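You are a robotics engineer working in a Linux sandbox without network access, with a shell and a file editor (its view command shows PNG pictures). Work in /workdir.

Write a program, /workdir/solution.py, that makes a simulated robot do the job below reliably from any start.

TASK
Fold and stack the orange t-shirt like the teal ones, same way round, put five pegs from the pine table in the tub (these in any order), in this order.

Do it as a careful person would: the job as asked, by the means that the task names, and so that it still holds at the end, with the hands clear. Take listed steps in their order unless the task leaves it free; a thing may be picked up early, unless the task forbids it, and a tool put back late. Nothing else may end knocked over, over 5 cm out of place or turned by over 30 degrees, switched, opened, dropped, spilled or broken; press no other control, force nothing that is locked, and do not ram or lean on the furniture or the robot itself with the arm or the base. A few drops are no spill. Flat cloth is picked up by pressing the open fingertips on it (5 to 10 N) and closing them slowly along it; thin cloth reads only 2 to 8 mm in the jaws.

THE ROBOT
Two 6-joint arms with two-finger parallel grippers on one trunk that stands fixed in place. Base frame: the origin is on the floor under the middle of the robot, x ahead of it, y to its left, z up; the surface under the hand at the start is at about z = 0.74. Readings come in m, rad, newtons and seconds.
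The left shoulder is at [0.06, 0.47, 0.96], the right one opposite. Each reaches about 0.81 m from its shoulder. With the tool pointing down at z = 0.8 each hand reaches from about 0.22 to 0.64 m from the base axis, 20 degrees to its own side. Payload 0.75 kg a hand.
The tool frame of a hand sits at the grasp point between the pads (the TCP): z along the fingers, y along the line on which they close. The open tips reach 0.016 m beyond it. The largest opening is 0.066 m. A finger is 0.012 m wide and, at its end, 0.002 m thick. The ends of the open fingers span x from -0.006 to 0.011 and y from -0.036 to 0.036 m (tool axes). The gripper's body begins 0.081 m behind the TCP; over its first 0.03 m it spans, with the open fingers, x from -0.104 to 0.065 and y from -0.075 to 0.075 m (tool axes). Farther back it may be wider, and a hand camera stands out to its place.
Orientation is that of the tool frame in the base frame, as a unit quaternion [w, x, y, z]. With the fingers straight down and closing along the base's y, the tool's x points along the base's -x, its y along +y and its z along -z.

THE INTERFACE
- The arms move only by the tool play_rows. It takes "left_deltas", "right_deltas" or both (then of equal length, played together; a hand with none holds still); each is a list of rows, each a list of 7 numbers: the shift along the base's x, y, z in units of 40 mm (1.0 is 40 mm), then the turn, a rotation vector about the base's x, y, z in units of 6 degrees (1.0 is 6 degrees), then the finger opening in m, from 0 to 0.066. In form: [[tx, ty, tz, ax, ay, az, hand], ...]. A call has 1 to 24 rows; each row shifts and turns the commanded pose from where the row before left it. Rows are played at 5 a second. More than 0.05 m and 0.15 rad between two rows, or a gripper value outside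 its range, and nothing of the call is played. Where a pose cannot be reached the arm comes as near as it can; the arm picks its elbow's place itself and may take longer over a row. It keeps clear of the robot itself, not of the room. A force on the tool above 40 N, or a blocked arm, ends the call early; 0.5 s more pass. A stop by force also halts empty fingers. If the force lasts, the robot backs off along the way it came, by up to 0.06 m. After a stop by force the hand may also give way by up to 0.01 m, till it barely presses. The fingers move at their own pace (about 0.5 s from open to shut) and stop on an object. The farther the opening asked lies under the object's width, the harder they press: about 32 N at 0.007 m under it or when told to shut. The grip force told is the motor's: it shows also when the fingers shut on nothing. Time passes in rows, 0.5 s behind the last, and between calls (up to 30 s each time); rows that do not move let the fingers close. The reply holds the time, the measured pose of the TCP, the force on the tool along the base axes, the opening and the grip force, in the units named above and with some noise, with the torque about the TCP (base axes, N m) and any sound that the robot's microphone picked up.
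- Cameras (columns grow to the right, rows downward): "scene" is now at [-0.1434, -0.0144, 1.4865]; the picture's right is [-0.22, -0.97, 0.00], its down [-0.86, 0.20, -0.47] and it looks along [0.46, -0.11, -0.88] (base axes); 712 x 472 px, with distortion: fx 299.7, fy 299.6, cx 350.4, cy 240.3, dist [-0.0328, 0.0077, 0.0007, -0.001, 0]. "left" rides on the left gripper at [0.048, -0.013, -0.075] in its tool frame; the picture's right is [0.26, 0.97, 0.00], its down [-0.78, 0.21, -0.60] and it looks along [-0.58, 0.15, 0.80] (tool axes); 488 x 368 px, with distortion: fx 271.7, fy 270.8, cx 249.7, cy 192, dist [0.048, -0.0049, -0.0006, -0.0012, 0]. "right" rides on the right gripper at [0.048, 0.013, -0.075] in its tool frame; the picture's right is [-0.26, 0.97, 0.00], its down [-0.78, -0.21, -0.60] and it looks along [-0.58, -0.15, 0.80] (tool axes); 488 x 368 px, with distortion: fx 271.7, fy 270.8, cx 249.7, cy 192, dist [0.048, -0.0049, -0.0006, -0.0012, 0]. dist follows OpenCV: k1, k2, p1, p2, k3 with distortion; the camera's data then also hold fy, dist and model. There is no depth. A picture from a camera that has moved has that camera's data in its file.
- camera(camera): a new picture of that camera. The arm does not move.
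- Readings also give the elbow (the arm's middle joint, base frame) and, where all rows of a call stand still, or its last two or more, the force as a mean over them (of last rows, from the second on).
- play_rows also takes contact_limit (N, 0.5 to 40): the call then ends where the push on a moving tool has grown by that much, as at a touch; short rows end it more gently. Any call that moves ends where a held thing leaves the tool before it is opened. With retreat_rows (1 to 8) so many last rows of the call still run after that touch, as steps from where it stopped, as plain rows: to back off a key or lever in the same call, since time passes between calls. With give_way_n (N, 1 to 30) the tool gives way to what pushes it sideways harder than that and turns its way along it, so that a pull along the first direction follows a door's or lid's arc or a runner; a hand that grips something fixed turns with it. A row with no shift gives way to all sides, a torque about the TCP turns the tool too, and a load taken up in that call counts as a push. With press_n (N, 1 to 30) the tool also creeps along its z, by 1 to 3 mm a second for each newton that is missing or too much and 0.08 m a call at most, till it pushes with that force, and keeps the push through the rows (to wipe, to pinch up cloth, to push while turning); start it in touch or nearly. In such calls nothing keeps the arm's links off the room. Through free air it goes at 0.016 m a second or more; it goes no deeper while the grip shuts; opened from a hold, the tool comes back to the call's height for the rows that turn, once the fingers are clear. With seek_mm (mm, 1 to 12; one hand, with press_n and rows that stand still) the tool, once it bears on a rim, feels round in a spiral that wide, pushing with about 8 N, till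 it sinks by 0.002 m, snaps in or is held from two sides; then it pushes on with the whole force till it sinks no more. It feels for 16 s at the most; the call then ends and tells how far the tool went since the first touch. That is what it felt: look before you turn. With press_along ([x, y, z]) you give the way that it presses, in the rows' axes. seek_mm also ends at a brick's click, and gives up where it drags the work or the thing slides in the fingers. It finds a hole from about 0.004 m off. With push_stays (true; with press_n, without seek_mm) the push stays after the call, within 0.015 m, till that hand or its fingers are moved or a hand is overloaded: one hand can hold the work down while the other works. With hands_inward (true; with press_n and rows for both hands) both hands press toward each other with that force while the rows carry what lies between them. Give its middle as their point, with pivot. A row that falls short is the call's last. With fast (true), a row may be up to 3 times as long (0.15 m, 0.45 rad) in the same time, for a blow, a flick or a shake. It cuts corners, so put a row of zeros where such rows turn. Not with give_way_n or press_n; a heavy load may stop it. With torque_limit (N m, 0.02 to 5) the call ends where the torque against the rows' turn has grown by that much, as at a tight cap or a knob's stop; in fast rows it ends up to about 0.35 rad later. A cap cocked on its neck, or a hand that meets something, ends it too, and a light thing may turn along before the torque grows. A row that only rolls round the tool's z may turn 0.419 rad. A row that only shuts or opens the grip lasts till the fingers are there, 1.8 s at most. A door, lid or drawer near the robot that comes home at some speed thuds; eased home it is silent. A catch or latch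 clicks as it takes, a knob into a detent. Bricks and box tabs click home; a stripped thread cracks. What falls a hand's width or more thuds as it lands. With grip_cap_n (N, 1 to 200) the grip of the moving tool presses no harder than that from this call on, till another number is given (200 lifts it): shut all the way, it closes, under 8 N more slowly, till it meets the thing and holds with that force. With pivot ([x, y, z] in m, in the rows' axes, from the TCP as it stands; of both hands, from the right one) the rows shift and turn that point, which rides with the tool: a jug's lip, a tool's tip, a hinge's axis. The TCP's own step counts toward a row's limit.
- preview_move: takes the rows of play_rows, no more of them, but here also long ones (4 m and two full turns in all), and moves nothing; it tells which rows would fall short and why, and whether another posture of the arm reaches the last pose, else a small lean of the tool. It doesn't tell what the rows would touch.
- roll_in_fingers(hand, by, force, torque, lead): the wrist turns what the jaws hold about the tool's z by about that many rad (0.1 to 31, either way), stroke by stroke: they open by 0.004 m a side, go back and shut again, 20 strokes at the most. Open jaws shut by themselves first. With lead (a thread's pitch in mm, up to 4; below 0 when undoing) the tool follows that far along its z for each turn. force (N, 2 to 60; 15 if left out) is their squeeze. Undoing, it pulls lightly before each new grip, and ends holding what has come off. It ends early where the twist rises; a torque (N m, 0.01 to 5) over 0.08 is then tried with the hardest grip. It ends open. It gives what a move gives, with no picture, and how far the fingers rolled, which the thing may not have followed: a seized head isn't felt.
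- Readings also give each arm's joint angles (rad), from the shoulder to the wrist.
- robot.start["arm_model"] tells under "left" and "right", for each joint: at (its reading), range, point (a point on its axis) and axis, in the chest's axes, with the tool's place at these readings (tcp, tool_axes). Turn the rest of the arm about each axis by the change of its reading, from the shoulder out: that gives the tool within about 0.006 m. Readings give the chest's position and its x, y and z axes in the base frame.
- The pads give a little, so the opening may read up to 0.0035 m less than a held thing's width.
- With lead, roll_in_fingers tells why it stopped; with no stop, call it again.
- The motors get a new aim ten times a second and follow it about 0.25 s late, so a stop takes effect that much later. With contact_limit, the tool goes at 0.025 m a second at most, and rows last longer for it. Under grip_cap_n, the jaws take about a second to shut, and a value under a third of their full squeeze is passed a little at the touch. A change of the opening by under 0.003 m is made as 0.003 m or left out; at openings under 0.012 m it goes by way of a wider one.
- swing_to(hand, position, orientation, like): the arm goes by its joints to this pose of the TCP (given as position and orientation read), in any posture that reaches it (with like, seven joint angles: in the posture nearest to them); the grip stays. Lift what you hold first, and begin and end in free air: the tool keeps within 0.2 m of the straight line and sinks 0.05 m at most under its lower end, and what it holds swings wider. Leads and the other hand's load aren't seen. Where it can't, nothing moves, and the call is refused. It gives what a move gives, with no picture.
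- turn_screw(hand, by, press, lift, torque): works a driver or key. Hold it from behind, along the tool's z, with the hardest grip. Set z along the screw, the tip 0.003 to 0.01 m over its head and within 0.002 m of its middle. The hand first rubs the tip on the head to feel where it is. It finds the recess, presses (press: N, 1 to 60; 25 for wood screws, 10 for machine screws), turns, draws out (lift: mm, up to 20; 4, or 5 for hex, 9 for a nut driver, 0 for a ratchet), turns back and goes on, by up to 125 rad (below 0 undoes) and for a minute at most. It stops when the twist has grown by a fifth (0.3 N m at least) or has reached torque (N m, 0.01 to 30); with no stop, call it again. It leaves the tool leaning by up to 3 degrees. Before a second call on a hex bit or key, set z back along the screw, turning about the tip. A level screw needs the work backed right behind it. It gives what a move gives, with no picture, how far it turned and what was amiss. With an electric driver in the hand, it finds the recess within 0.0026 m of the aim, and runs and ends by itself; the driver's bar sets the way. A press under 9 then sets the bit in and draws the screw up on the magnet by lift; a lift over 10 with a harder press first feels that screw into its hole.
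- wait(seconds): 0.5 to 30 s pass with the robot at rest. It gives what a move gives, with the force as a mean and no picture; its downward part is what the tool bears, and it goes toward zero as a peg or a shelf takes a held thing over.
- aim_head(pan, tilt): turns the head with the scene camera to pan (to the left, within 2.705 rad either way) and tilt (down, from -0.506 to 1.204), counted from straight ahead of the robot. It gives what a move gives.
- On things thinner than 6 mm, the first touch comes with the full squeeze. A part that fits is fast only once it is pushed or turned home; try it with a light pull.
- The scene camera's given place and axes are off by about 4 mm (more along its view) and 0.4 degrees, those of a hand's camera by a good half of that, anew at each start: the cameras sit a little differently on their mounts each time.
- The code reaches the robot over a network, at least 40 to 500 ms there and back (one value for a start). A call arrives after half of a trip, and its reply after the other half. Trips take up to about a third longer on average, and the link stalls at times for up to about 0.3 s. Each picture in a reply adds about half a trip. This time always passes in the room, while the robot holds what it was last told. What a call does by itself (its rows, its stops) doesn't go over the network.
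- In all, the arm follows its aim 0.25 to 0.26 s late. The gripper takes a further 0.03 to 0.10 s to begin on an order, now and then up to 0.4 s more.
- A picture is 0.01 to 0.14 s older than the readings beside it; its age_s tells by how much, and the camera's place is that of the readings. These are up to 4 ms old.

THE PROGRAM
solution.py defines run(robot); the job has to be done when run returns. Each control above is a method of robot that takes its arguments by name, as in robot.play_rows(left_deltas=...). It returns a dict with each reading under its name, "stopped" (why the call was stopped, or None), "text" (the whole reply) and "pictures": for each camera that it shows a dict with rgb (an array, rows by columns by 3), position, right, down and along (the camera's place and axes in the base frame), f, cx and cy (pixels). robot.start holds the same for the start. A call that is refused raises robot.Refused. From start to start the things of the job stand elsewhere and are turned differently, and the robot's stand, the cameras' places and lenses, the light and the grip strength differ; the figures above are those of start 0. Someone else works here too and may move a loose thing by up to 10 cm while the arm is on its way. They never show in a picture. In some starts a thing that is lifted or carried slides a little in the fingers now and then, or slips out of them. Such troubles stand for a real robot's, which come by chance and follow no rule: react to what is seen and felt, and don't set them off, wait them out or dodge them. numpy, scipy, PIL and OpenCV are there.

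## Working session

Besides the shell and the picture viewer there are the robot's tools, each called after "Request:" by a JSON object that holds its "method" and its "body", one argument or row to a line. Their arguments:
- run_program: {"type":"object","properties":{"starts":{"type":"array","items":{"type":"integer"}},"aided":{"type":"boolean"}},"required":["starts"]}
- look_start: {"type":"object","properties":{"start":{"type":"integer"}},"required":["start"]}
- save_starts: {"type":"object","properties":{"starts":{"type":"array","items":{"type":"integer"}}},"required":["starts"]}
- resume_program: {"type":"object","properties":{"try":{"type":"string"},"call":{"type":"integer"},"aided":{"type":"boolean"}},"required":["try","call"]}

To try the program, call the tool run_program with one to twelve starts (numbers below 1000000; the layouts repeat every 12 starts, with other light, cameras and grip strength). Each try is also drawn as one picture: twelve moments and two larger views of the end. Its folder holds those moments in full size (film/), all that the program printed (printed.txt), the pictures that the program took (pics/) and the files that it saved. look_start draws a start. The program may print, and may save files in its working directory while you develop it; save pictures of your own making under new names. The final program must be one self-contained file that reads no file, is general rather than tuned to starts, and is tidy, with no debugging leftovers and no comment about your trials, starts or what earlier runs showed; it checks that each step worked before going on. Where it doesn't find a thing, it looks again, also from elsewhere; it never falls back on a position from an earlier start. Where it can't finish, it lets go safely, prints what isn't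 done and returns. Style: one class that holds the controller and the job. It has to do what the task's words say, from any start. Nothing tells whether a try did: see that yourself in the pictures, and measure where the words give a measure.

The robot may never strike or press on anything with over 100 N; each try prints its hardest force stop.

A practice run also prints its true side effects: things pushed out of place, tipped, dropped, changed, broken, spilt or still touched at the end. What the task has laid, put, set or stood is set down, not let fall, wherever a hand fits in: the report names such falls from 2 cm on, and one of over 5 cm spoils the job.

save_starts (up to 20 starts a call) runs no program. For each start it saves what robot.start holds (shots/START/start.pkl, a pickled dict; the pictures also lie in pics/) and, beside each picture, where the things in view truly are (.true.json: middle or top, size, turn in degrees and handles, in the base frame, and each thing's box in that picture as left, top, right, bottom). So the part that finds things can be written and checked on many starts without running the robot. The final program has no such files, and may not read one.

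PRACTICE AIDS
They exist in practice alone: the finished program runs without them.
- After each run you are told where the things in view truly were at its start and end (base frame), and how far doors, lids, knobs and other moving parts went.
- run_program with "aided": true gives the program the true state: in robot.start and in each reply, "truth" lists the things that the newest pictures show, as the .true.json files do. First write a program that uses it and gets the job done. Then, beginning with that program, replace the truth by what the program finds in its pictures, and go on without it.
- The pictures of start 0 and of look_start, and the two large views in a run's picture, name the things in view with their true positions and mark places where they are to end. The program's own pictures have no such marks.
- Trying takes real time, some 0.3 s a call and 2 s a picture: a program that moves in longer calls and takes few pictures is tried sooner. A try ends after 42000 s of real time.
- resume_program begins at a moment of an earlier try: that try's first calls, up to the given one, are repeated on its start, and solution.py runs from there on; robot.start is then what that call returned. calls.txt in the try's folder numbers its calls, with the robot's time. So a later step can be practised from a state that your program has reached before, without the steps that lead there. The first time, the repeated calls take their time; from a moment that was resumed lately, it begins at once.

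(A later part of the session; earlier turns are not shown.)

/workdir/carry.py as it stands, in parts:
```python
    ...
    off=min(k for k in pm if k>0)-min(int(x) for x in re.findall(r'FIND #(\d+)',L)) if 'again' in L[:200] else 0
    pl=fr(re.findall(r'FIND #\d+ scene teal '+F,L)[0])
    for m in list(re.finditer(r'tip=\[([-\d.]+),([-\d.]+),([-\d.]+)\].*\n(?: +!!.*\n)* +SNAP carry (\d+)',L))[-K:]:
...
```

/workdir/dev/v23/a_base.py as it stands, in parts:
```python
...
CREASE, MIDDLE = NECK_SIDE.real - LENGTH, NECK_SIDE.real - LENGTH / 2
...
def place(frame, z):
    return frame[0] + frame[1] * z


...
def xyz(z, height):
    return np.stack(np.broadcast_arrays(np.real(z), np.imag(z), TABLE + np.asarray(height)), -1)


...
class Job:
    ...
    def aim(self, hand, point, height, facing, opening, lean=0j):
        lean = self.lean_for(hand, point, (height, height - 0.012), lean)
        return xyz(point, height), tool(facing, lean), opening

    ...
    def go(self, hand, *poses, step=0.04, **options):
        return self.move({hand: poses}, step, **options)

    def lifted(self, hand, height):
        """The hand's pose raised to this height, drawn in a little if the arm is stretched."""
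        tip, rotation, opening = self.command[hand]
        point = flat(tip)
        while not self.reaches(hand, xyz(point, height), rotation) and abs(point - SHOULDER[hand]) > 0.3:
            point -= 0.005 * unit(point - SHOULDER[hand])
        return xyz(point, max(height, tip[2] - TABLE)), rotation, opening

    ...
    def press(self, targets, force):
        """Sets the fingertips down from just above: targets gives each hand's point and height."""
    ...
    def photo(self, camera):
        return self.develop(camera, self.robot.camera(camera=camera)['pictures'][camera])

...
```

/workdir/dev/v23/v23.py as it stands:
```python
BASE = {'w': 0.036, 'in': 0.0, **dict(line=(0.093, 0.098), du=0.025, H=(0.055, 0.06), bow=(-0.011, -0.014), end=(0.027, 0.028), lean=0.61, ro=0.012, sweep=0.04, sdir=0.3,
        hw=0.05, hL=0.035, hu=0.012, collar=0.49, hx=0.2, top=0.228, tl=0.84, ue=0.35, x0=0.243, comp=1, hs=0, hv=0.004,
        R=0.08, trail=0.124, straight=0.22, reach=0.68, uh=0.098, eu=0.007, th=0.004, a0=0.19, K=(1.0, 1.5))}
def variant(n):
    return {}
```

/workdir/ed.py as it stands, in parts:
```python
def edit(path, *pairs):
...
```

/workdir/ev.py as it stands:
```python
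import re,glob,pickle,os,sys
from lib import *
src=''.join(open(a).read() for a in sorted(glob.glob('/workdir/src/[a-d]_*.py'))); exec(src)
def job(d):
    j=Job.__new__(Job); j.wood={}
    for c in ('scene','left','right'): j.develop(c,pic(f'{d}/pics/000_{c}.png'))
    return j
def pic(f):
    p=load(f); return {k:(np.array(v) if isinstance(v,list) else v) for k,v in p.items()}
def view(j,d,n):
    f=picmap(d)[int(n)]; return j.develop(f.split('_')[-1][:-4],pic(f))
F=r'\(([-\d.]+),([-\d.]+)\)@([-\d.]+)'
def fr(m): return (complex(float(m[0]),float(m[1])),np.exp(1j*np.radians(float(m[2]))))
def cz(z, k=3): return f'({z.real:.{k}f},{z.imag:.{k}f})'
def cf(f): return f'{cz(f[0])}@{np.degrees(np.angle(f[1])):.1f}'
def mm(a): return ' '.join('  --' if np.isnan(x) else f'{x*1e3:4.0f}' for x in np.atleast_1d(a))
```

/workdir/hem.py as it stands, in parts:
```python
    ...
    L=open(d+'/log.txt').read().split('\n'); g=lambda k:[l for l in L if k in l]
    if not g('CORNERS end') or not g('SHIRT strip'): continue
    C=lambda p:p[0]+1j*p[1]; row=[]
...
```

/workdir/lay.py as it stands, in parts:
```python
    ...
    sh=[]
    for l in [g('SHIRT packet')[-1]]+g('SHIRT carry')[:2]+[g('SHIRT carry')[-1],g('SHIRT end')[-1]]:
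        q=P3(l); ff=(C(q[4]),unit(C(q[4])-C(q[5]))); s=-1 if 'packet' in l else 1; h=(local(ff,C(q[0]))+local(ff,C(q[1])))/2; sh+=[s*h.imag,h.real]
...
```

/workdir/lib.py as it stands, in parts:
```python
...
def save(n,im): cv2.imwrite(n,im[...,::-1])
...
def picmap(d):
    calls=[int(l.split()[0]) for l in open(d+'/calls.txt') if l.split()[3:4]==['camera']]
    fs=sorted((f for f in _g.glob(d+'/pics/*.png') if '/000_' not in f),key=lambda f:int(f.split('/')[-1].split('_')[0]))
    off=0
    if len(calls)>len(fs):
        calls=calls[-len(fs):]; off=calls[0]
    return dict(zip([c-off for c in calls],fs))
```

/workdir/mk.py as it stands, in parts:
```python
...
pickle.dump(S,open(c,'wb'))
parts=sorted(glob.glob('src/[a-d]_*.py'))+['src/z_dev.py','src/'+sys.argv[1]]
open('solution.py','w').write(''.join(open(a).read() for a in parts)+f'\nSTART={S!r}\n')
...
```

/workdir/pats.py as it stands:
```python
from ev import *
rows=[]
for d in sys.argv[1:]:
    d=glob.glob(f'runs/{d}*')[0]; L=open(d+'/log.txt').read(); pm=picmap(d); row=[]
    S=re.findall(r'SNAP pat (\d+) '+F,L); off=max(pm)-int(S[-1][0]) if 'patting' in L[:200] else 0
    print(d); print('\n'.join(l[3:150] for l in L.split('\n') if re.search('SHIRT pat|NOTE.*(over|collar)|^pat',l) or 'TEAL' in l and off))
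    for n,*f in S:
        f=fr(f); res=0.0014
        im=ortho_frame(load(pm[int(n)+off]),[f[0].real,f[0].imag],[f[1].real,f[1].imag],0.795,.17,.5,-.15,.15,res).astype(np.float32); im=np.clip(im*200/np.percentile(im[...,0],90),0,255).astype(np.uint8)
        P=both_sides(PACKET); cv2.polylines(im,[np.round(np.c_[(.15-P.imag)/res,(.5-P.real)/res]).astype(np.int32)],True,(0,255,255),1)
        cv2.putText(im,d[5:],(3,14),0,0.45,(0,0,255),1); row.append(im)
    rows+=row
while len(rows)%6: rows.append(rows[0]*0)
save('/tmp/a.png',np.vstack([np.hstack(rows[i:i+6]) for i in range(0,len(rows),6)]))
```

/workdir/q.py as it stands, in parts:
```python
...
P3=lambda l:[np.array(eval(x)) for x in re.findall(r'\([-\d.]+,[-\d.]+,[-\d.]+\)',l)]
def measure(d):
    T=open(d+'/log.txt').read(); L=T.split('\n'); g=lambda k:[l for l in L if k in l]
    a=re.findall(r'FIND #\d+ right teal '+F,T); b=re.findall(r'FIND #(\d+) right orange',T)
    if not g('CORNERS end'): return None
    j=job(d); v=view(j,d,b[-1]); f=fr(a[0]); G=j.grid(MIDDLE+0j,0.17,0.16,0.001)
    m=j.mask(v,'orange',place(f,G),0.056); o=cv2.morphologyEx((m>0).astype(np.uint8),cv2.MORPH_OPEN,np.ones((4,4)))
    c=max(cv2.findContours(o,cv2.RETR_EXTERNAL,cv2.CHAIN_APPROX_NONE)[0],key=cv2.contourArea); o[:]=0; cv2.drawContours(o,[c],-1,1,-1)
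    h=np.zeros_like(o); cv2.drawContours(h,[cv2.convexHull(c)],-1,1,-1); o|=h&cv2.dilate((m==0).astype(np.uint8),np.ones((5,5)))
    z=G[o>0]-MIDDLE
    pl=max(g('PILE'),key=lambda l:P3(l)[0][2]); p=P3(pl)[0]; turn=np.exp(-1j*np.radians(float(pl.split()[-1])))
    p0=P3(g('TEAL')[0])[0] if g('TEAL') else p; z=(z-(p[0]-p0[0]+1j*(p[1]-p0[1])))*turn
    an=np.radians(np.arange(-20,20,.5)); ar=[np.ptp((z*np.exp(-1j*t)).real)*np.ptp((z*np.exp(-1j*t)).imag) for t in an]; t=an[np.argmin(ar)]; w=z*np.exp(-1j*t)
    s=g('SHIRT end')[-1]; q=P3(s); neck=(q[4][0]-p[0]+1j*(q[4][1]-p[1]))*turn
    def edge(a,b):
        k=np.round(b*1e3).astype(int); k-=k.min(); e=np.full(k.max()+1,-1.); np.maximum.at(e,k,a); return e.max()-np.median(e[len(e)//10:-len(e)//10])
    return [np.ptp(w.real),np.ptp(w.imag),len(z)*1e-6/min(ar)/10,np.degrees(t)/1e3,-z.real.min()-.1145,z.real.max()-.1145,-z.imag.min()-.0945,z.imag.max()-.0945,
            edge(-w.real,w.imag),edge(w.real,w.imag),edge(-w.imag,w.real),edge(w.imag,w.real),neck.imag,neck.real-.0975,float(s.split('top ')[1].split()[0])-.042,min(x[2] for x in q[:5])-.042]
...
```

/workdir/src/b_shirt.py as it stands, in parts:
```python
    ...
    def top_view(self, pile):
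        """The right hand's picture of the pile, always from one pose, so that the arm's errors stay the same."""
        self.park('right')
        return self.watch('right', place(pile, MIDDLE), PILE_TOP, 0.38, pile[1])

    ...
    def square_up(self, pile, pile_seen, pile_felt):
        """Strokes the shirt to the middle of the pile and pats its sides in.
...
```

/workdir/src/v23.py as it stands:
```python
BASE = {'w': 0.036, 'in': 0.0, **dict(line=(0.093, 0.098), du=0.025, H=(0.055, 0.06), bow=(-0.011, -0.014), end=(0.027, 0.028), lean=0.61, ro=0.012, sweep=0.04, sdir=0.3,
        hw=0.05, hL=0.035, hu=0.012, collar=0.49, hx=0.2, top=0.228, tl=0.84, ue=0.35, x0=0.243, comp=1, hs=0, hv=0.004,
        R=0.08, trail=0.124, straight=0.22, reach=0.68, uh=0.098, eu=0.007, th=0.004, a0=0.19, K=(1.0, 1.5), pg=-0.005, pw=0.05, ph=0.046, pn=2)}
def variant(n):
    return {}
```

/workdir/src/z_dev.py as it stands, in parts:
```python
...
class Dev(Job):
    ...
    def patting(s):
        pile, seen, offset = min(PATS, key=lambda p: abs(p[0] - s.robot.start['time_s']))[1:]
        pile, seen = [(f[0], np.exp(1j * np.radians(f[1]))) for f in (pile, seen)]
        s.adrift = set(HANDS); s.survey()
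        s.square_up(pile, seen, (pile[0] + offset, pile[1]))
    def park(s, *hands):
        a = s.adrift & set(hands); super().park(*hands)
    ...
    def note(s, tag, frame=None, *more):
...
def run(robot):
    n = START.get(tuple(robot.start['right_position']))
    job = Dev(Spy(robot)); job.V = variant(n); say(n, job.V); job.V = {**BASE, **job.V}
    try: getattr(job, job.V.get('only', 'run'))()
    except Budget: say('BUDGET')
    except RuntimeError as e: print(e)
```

View /tmp/a.png

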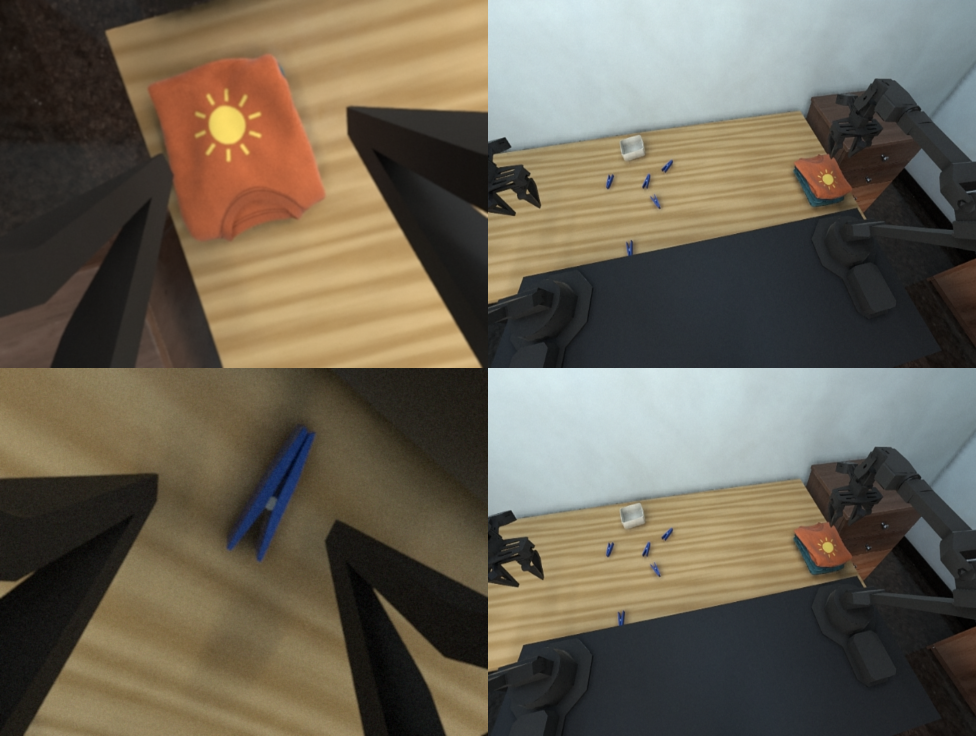

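```bash
cd /workdir && grep -h "stopped" runs/0[12]*/log.txt runs/03*/log.txt | sed -E 's/ +#.*g=-?[0-9]+ / /; s/[0-9.]+/N/g' | cut -c1-170 | sort | uniq -c; grep -h '!!' runs/02[5-9]*/log.txt runs/03*/log.txt | sed -E 's/[0-9.]+/N/g' | cut -c1-140| sort | uniq -c; for d in runs/03[01]*; do echo -n "$(grep -c 'scene tub' $d/log.txt) "; done; echo; python3 rep.py 031 grip; python3 rep.py 031 top | cut -d'|' -f1
```

```text
      1 <genexpr> stopped in row N (left hand): the force on the tool passed its limit at N N (the readings are from after the stop); the commanded pose is now the measured one
      2 fold_hem stopped in row N (left hand): the force on the tool passed its limit at N N (the readings are from after the stop); the commanded pose is now the measured one
      2 fold_hem stopped in row N (right hand): the held thing left the tool; the commanded pose is now the measured one
      2 let_go stopped in row N (left hand): the force on the tool passed its limit at N N (the readings are from after the stop); the commanded pose is now the measured one
      2 park stopped in row N (left hand): the force on the tool passed its limit at N N (the readings are from after the stop); the commanded pose is now the measured one
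      1 pegs stopped in row N (left hand): the force on the tool passed its limit at N N (the readings are from after the stop); the commanded pose is now the measured one
      4 pinch stopped in row N (left hand): the force on the tool passed its limit at N N (the readings are from after the stop); the commanded pose is now the measured one
      2 pinch stopped in row N (right hand): the force on the tool passed its limit at N N (the readings are from after the stop); the commanded pose is now the measured one
      6 press stopped in row N (left hand): the force on the tool passed its limit at N N (the readings are from after the stop); the commanded pose is now the measured one
      6 press stopped in row N (right hand): the force on the tool passed its limit at N N (the readings are from after the stop); the commanded pose is now the measured one
      1 roll     t=N rt=N r tip=[N, -N, N] err=[-N, N, N] rot=[-N, N, N] F=[N, N, -N] o=N g=N q=[N, N, N, N, N, N, N] stopped in row N (right hand): the held thing left the tool;
     19 set_peg stopped in row N (left hand): the force on the tool changed by as much as was asked; the commanded pose now lies on the row's line,as far along as the tool got
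      2 set_peg stopped in row N (left hand): the force on the tool passed its limit at N N (the readings are from after the stop); the commanded pose is now the measured one
      2 slide stopped in row N (left hand): the force on the tool passed its limit at N N (the readings are from after the stop); the commanded pose is now the measured one
     16 take_peg stopped in row N (left hand): the force on the tool passed its limit at N N (the readings are from after the stop); the commanded pose is now the measured one
      1 take_peg stopped in row N (left hand): the held thing left the tool; the commanded pose is now the measured one
      4    !! left hand out of reach, approached as far as the arm can: row N (row N: joint N at its end (N is at the shoulder); short by N m and N 
      4    !! left hand out of reach, approached as far as the arm can: row N (row N: the arm would meet the robot's body; short by N m and N rad)
      8    !! right hand out of reach, approached as far as the arm can: row N (row N: the arm would meet the robot's body; short by N m and N rad)
6 6 6 6 7 7 6 6 6 6 11 6 6 6 6 6 6 7 6 7 6 6 7 6 
84 r4.7/9>3.5/33>3.5/33 r4.3/12>3.5/33>3.5/33 l3.9/10>3.5/24>3.5/24 r5.1/21>5.1/21 r3.1/33>3.1/33
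85 r4.3/8>3.1/33>2.9/33 r4.1/10>3.2/26>3.2/26 l3.4/31>3.4/32 r7.7/5>6.1/14>4.6/33>3.9/33 r3.9/20>3.6/33
86 r3.6/6>3.0/24>3.0/23 r4.2/6>3.4/22>3.4/22 l3.4/20>3.4/19 r4.9/18>4.6/17 r6.5/4>3.6/18>3.6/19
87 r3.9/9>3.5/22>3.5/22 r3.0/4>2.3/24>2.3/24 l8.5/4>4.6/24>4.4/24 r8.0/7>6.4/13>6.0/18>5.5/18 r3.2/24>3.2/24
88 r4.6/9>3.4/31>3.4/31 r3.8/9>3.1/27>3.1/27 l3.8/27>3.6/26 r3.6/32>3.6/33 r3.6/33>3.6/33
89 r3.8/24>3.8/24 r3.6/8>2.9/24>2.9/24 l5.7/2>2.9/24>2.9/24 r4.6/14>3.8/24>3.6/24 r5.0/24>4.8/24
90 r3.4/30>3.4/30 r4.0/22>4.1/22 l4.1/30>4.1/30 r8.0/4>4.1/30>3.8/30 r4.9/19>4.6/18
91 r3.6/33>3.6/33 r3.3/11>2.6/33>2.6/32 l3.6/24>3.6/24 r5.9/22>4.3/33 r4.0/33>3.3/33
92 r3.6/28>3.6/28 r4.3/8>3.6/28>3.6/28 l3.0/28>3.3/29 r8.3/3>5.0/28>5.0/28 r5.9/5>3.6/28>3.6/28
93 r4.0/12>3.5/24>3.5/24 r3.8/6>2.9/31>2.9/31 l3.6/29>3.6/30 r6.4/19>6.2/19 r3.8/13>3.2/29>3.2/29
94 r3.9/10>3.1/33>3.1/33 r3.1/5>2.1/33>2.1/33 l2.9/27>2.9/28 r6.2/18>4.9/33 r7.8/5>3.9/8>3.4/28>3.4/27
95 r3.7/11>3.1/31>3.1/31 r2.7/33>2.7/33 l2.9/30>2.9/29 r7.7/4>4.1/33>3.9/32 r3.7/33>3.6/33
84 true -13,-4 seen  (-12,-4) [12, 24] neck 438,-6 
85 true -22,-9 seen  (0,-11) [0, 8] neck 456,3 
86 true -18,-9 seen  (-19,-8) [16, 25] neck 444,11 
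87 true -17,-14 seen  (-19,-7) [12, 22] neck 436,4 
88 true -7,-18 seen  (-5,-20) [23, 25] neck 450,-0 
89 true -6,-14 seen  (-9,-12) [13, 22] neck 447,1 
90 true -13,-9 seen  (-13,-7) [24, 30] neck 438,13 
91 true -23,-5 seen  (-20,-6) [13, 22] neck 449,-0 
92 true -14,11 seen  (-15,9) [15, 19] neck 431,3 
93 true -33,-18 seen  (-33,-19) [10, 20] neck 444,-9 
94 true -20,-24 seen  (-26,-17) [5, 22] neck 443,-1 
95 true -32,-4 seen  (-32,-1) [6, 21] neck 451,1 
```

```bash
cd /workdir && grep -l "left the tool" runs/*/log.txt; grep -h -B4 -A3 "fold_hem.*left the tool" runs/*/log.txt | cut -c1-125; for d in runs/030_start82; do grep -E "NOTE.*(peg|tub)|set_peg" $d/log.txt | cut -c1-110 | awk '/set_peg/{l=$0;n++; if(n>0) last[n%3]=$0; next} {if(n) print last[(n-1)%3]; n=0; print}'; cat $d/printed.txt; done
```

```text
runs/009_start0/log.txt
runs/009_start12/log.txt
runs/009_start24/log.txt
runs/010_start31/log.txt
runs/013_start1/log.txt
runs/016_start1/log.txt
press     #74 t=122 l tip=[0.253,-0.121,0.004] lag=[-5,0,-15] L=16 F=[-4,13,13] o=35.6 g=0 
press     #74 t=122 r tip=[0.252,-0.43,-0.001] lag=[0,-1,-3] L=15 F=[-1,0,22] o=34.6 g=0 
pinch     #75 t=127 l tip=[0.253,-0.121,0.003] lag=[-6,1,-14] L=16 F=[-4,14,12] o=2.3 g=23 
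pinch     #75 t=127 r tip=[0.254,-0.43,-0.0] lag=[-2,0,-3] L=15 F=[-3,2,18] o=3.4 g=3 
fold_hem  #76 t=129 l tip=[0.25,-0.114,0.011] lag=[0,0,0] L=15 F=[-8,21,5] o=2.3 g=23 stopped in row 3 (right hand): the held
fold_hem  #76 t=129 r tip=[0.249,-0.43,0.019] lag=[0,0,0] L=15 F=[0,1,7] o=0.0 g=18 stopped in row 3 (right hand): the held t
settle    #77 t=130 l tip=[0.25,-0.114,0.011] lag=[0,0,0] L=15 F=[-8,20,5] o=2.3 g=23 
settle    #77 t=130 r tip=[0.249,-0.431,0.018] lag=[0,0,0] L=15 F=[0,2,7] o=0.0 g=19 
   SNAP top 78 (0.044,-0.230)@1.9
   NOTE #128 scene tub 0.759+0.344j 0.61 0.97
   NOTE #131 peg 1 (-12-13j)
   NOTE #138 tub (-9-17j) 12 11
set_peg   #141 t=247/2007 l tip=[0.759,0.335,0.047] lag=[-2,-4,4] L=48 F=[-9,2,7] o=21.6 g=0 
   NOTE #144 scene tub 0.784+0.338j 0.60 0.75
   NOTE #147 peg 2 (-5-12j)
   NOTE #156 tub (2-19j) 12 0
   NOTE #158 scene tub 0.785+0.338j 0.59 0.75
   NOTE #160 tub (-2-20j) 14 0
set_peg   #164 t=284/2041 l tip=[0.779,0.339,0.049] lag=[-1,-2,16] L=47 F=[-20,4,4] o=23.1 g=0 
   NOTE #168 scene tub 0.811+0.331j 0.62 0.69
   NOTE #171 peg 1 (-10-15j)
   NOTE #180 tub (-12-19j) 13 2
   NOTE #182 scene tub 0.812+0.332j 0.62 0.69
   NOTE #184 tub (-14-18j) 8 4
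set_peg   #188 t=321/2079 l tip=[0.776,0.314,0.059] lag=[-1,-3,8] L=48 F=[-10,2,7] o=23.0 g=0 
   NOTE #191 scene tub 0.839+0.317j 0.49 0.61
   NOTE #194 peg 1 (-14-12j)
   NOTE #204 tub (-10-19j) 8 5
set_peg   #187 t=319/2078 l tip=[0.775,0.314,0.058] lag=[1,-2,9] L=48 F=[-28,5,8] o=15.3 g=33 
   NOTE #207 scene tub 0.836+0.322j 0.49 0.58
   NOTE #209 tub (-13-17j) 4 8
set_peg   #187 t=319/2078 l tip=[0.775,0.314,0.058] lag=[1,-2,9] L=48 F=[-28,5,8] o=15.3 g=33 
   NOTE #212 scene tub 0.814+0.329j 0.56 0.67
   NOTE #214 tub (10-20j) 10 4
set_peg   #218 t=368/2127 l tip=[0.798,0.307,0.051] lag=[0,0,14] L=49 F=[10,-1,4] o=24.3 g=0 
   NOTE #224 scene tub 0.806+0.329j 0.58 0.69
   NOTE #227 peg 1 (-15-12j)
   NOTE #236 tub (6-15j) 1 0
   NOTE #238 scene tub 0.806+0.329j 0.57 0.69
   NOTE #240 tub (5-17j) 6 2
set_peg   #244 t=412/2171 l tip=[0.782,0.333,0.053] lag=[3,-5,14] L=47 F=[-15,3,5] o=25.2 g=0 
   NOTE #247 scene tub 0.820+0.330j 0.53 0.64
```

```bash
cd /workdir && python3 - <<'E'
from ev import *
from q import P3
ims=[]
for d in sorted(glob.glob('runs/031_*')+glob.glob('runs/030_*')):
    T=open(d+'/log.txt').read(); L=T.split('\n'); g=lambda k:[l for l in L if k in l]; pm=picmap(d)
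    n=int(re.findall(r'NOTE #(\d+) stacked',T)[0]); p=pic(pm[n]); pl=fr(re.findall(r'FIND #\d+ scene teal '+F,T)[0])
    r=xyz(place(pl,MIDDLE),0.04)-p['position']; c=p['f']*(r@p['right'])/(r@p['along'])+p['cx']; w=p['f']*(r@p['down'])/(r@p['along'])+p['cy']
    im=cv2.resize(p['rgb'][int(w)-52:int(w)+52,int(c)-56:int(c)+56],None,fx=2.2,fy=2.2,interpolation=cv2.INTER_CUBIC)
    tops=[round(float(l.split('top ')[-1].split()[0])*1e3) for l in (g('SHIRT strip')[-1],g('SHIRT packet')[-1],g('SHIRT end')[-1])]; tops[2]-=42
    cv2.putText(im,f'{d[-2:]} {tops}',(3,16),0,0.55,(0,0,255),2); ims.append((tops[2],im))
ims=[i for _,i in sorted(ims,key=lambda x:x[0])]
save('/tmp/a.png',np.vstack([np.hstack(ims[i:i+6]) for i in range(0,24,6)]))
E
```

```text
(no output)
```

View /tmp/a.png

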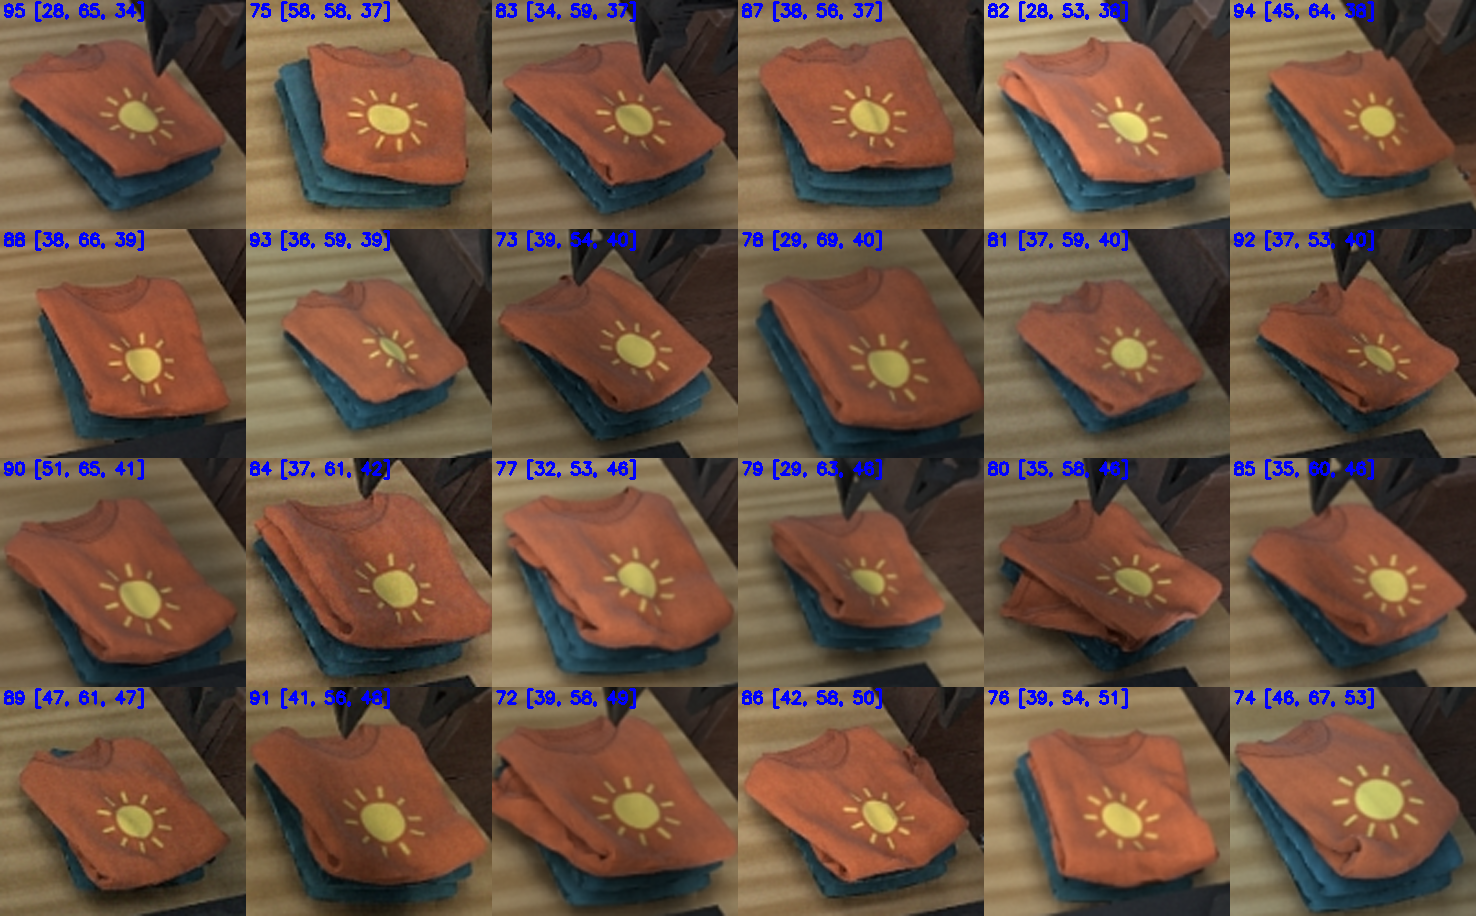

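```bash
cd /workdir && python3 - <<'E'
from ed import edit
edit('src/z_dev.py',"        s.square_up(pile, seen, (pile[0] + offset, pile[1]))\n","""        for at in s.V.get('presses', ()):
            p = place(pile, at) + offset
            s.go('right', *[s.aim('right', p, h, -1j * pile[1], 0.045) for h in (0.11, 0.075)]); s.press({'right': (p, 0.046)}, 4)
            s.go('right', s.lifted('right', 0.11)); s.photo('right'); s.note('pressed', pile)
        if 'presses' in s.V: s.top_view(pile); s.note('pat', pile, seen); return
        s.square_up(pile, seen, (pile[0] + offset, pile[1]))
""")
E
./rs.sh v23.py "only='patting', presses=[0.375-0.045j, 0.255+0.075j, 0.375+0.06j, 0.265-0.06j, 0.32+0j]"
```

```text
(no output)
```

Request:
{"method": "resume_program", "body": {
  "try": "031_start86",
  "call": 125,
  "aided": true
}}

```text
start 86: the program ran to its end; ended at 223 s after 28 calls; force stops 0; side effects: none; picture: runs/040_start86/film.png
truly, at the start (base frame, m): orange t-shirt middle [0.473, -0.122, 0.742], its own corners (two of the hem, then the upper outer ends) [[0.259, -0.31, 0.742], [0.226, 0.021, 0.742], [0.562, 0.141, 0.743], [0.612, -0.361, 0.743]], the middle of its top edge [0.675, -0.102, 0.742], 100% lying open; peg middle [0.372, 0.347, 0.748], turned 4.0 degrees; peg tub top [0.597, 0.313, 0.744], turned -99.0 degrees; peg middle [0.732, 0.304, 0.748], turned -12.0 degrees; peg middle [0.358, 0.184, 0.748], turned -87.0 degrees; peg middle [0.265, 0.137, 0.748], turned -62.0 degrees; peg middle [0.496, 0.165, 0.748], turned -126.0 degrees; tub middle [0.597, 0.313, 0.762], turned -99.0 degrees
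truly, at the end (base frame, m): orange t-shirt middle [0.361, -0.494, 0.791], its own corners (two of the hem, then the upper outer ends) [[0.445, -0.409, 0.791], [0.433, -0.606, 0.792], [0.424, -0.45, 0.786], [0.411, -0.502, 0.791]], the middle of its top edge [0.474, -0.467, 0.783], 32% lying open; peg middle [0.372, 0.347, 0.748], turned 4.0 degrees; peg tub top [0.597, 0.313, 0.744], turned -99.0 degrees; peg middle [0.732, 0.304, 0.748], turned -12.0 degrees; peg middle [0.358, 0.184, 0.748], turned -87.0 degrees; peg middle [0.265, 0.137, 0.748], turned -62.0 degrees; peg middle [0.496, 0.165, 0.748], turned -126.0 degrees; folded teal t-shirt middle [0.374, -0.502, 0.771], turned -86.0 degrees; folded teal t-shirt middle [0.374, -0.497, 0.75], turned -89.0 degrees
```

Request:
{"method": "resume_program", "body": {
  "try": "031_start89",
  "call": 105,
  "aided": true
}}

```text
start 89: the program ran to its end; ended at 201 s after 28 calls; force stops 0; side effects: none; picture: runs/041_start89/film.png
truly, at the start (base frame, m): orange t-shirt middle [0.43, -0.168, 0.742], its own corners (two of the hem, then the upper outer ends) [[0.209, -0.348, 0.742], [0.189, -0.016, 0.742], [0.529, 0.091, 0.743], [0.56, -0.412, 0.743]], the middle of its top edge [0.632, -0.155, 0.742], 100% lying open; peg middle [0.568, 0.142, 0.748], turned 24.0 degrees; peg tub top [0.572, 0.384, 0.744], turned 38.0 degrees; peg middle [0.341, 0.242, 0.748], turned -97.0 degrees; peg middle [0.289, 0.104, 0.748], turned -61.0 degrees; peg middle [0.696, 0.165, 0.748], turned 57.0 degrees; peg middle [0.255, 0.244, 0.748], turned 159.0 degrees; tub middle [0.572, 0.384, 0.762], turned 38.0 degrees
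truly, at the end (base frame, m): orange t-shirt middle [0.341, -0.504, 0.793], its own corners (two of the hem, then the upper outer ends) [[0.413, -0.449, 0.787], [0.428, -0.572, 0.789], [0.399, -0.488, 0.791], [0.401, -0.534, 0.801]], the middle of its top edge [0.452, -0.481, 0.783], 28% lying open; peg middle [0.568, 0.142, 0.748], turned 24.0 degrees; peg tub top [0.572, 0.384, 0.744], turned 38.0 degrees; peg middle [0.341, 0.242, 0.748], turned -97.0 degrees; peg middle [0.289, 0.104, 0.748], turned -61.0 degrees; peg middle [0.696, 0.165, 0.748], turned 57.0 degrees; peg middle [0.255, 0.244, 0.748], turned 159.0 degrees; folded teal t-shirt middle [0.369, -0.522, 0.771], turned -94.0 degrees; folded teal t-shirt middle [0.367, -0.523, 0.75], turned -96.0 degrees; tub middle [0.572, 0.384, 0.762], turned 38.0 degrees
```

```bash
cd /workdir; grep -h "SHIRT" runs/04[01]*/log.txt | sed 's/own.*neck/neck/'; grep -h "^press" runs/04[01]*/log.txt | cut -c1-100
```

```text
   SHIRT pressed neck (0.443,0.039,0.043) top 0.089 mid (0.330,0.016,0.052)
   SHIRT pressed neck (0.443,0.039,0.043) top 0.088 mid (0.330,0.017,0.051)
   SHIRT pressed neck (0.444,0.039,0.043) top 0.089 mid (0.330,0.017,0.051)
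   SHIRT pressed neck (0.444,0.039,0.043) top 0.079 mid (0.330,0.017,0.051)
   SHIRT pressed neck (0.444,0.039,0.043) top 0.079 mid (0.330,0.017,0.051)
   SHIRT pat neck (0.444,0.039,0.043) top 0.079 mid (0.330,0.017,0.051)
   SHIRT pressed neck (0.423,0.049,0.043) top 0.085 mid (0.313,0.018,0.055)
   SHIRT pressed neck (0.421,0.051,0.043) top 0.084 mid (0.312,0.019,0.054)
   SHIRT pressed neck (0.419,0.051,0.043) top 0.084 mid (0.312,0.020,0.054)
   SHIRT pressed neck (0.420,0.051,0.043) top 0.073 mid (0.312,0.020,0.053)
   SHIRT pressed neck (0.421,0.051,0.043) top 0.073 mid (0.312,0.020,0.053)
   SHIRT pat neck (0.421,0.051,0.043) top 0.073 mid (0.312,0.020,0.053)
press     #7 t=201/15 r tip=[0.401,-0.547,0.048] lag=[8,0,7] L=2 F=[0,-2,14] o=45.2 g=1 
press     #11 t=205/46 r tip=[0.277,-0.432,0.047] lag=[8,0,4] L=1 F=[1,3,19] o=44.3 g=0 
press     #15 t=209/77 r tip=[0.397,-0.443,0.048] lag=[7,2,7] L=1 F=[3,-2,12] o=45.2 g=1 
press     #19 t=214/113 r tip=[0.292,-0.566,0.048] lag=[7,-1,4] L=1 F=[1,-2,14] o=44.6 g=0 
press     #23 t=217/139 r tip=[0.345,-0.502,0.048] lag=[7,-3,5] L=1 F=[1,1,16] o=44.6 g=0 
press     #7 t=176/22 r tip=[0.394,-0.569,0.049] lag=[7,-1,6] L=1 F=[-1,-1,14] o=44.5 g=0 
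press     #11 t=180/53 r tip=[0.283,-0.441,0.049] lag=[7,0,3] L=1 F=[-1,0,20] o=44.1 g=0 
press     #15 t=185/88 r tip=[0.402,-0.466,0.047] lag=[7,2,7] L=1 F=[1,-1,13] o=45.4 g=1 
press     #19 t=189/128 r tip=[0.283,-0.575,0.048] lag=[7,-1,4] L=1 F=[1,-2,20] o=44.1 g=0 
press     #23 t=194/172 r tip=[0.342,-0.519,0.049] lag=[7,-3,4] L=1 F=[-5,2,20] o=44.5 g=0 
```

```bash
cd /workdir && python3 pats.py 040 041 >/dev/null; python3 - <<'E'
from PIL import Image
import glob
a=Image.open('/tmp/a.png').crop((0,0,430,236)); c=Image.new('RGB',(430+2*380,300)); c.paste(a,(0,0))
for k,d in enumerate(('040_start86','041_start89')):
    c.paste(Image.open(f'runs/{d}/film.png').crop((360,730,512,850)).resize((380,300),Image.BICUBIC),(430+380*k,0))
c.save('/tmp/a.png')
E
```

```text
(no output)
```

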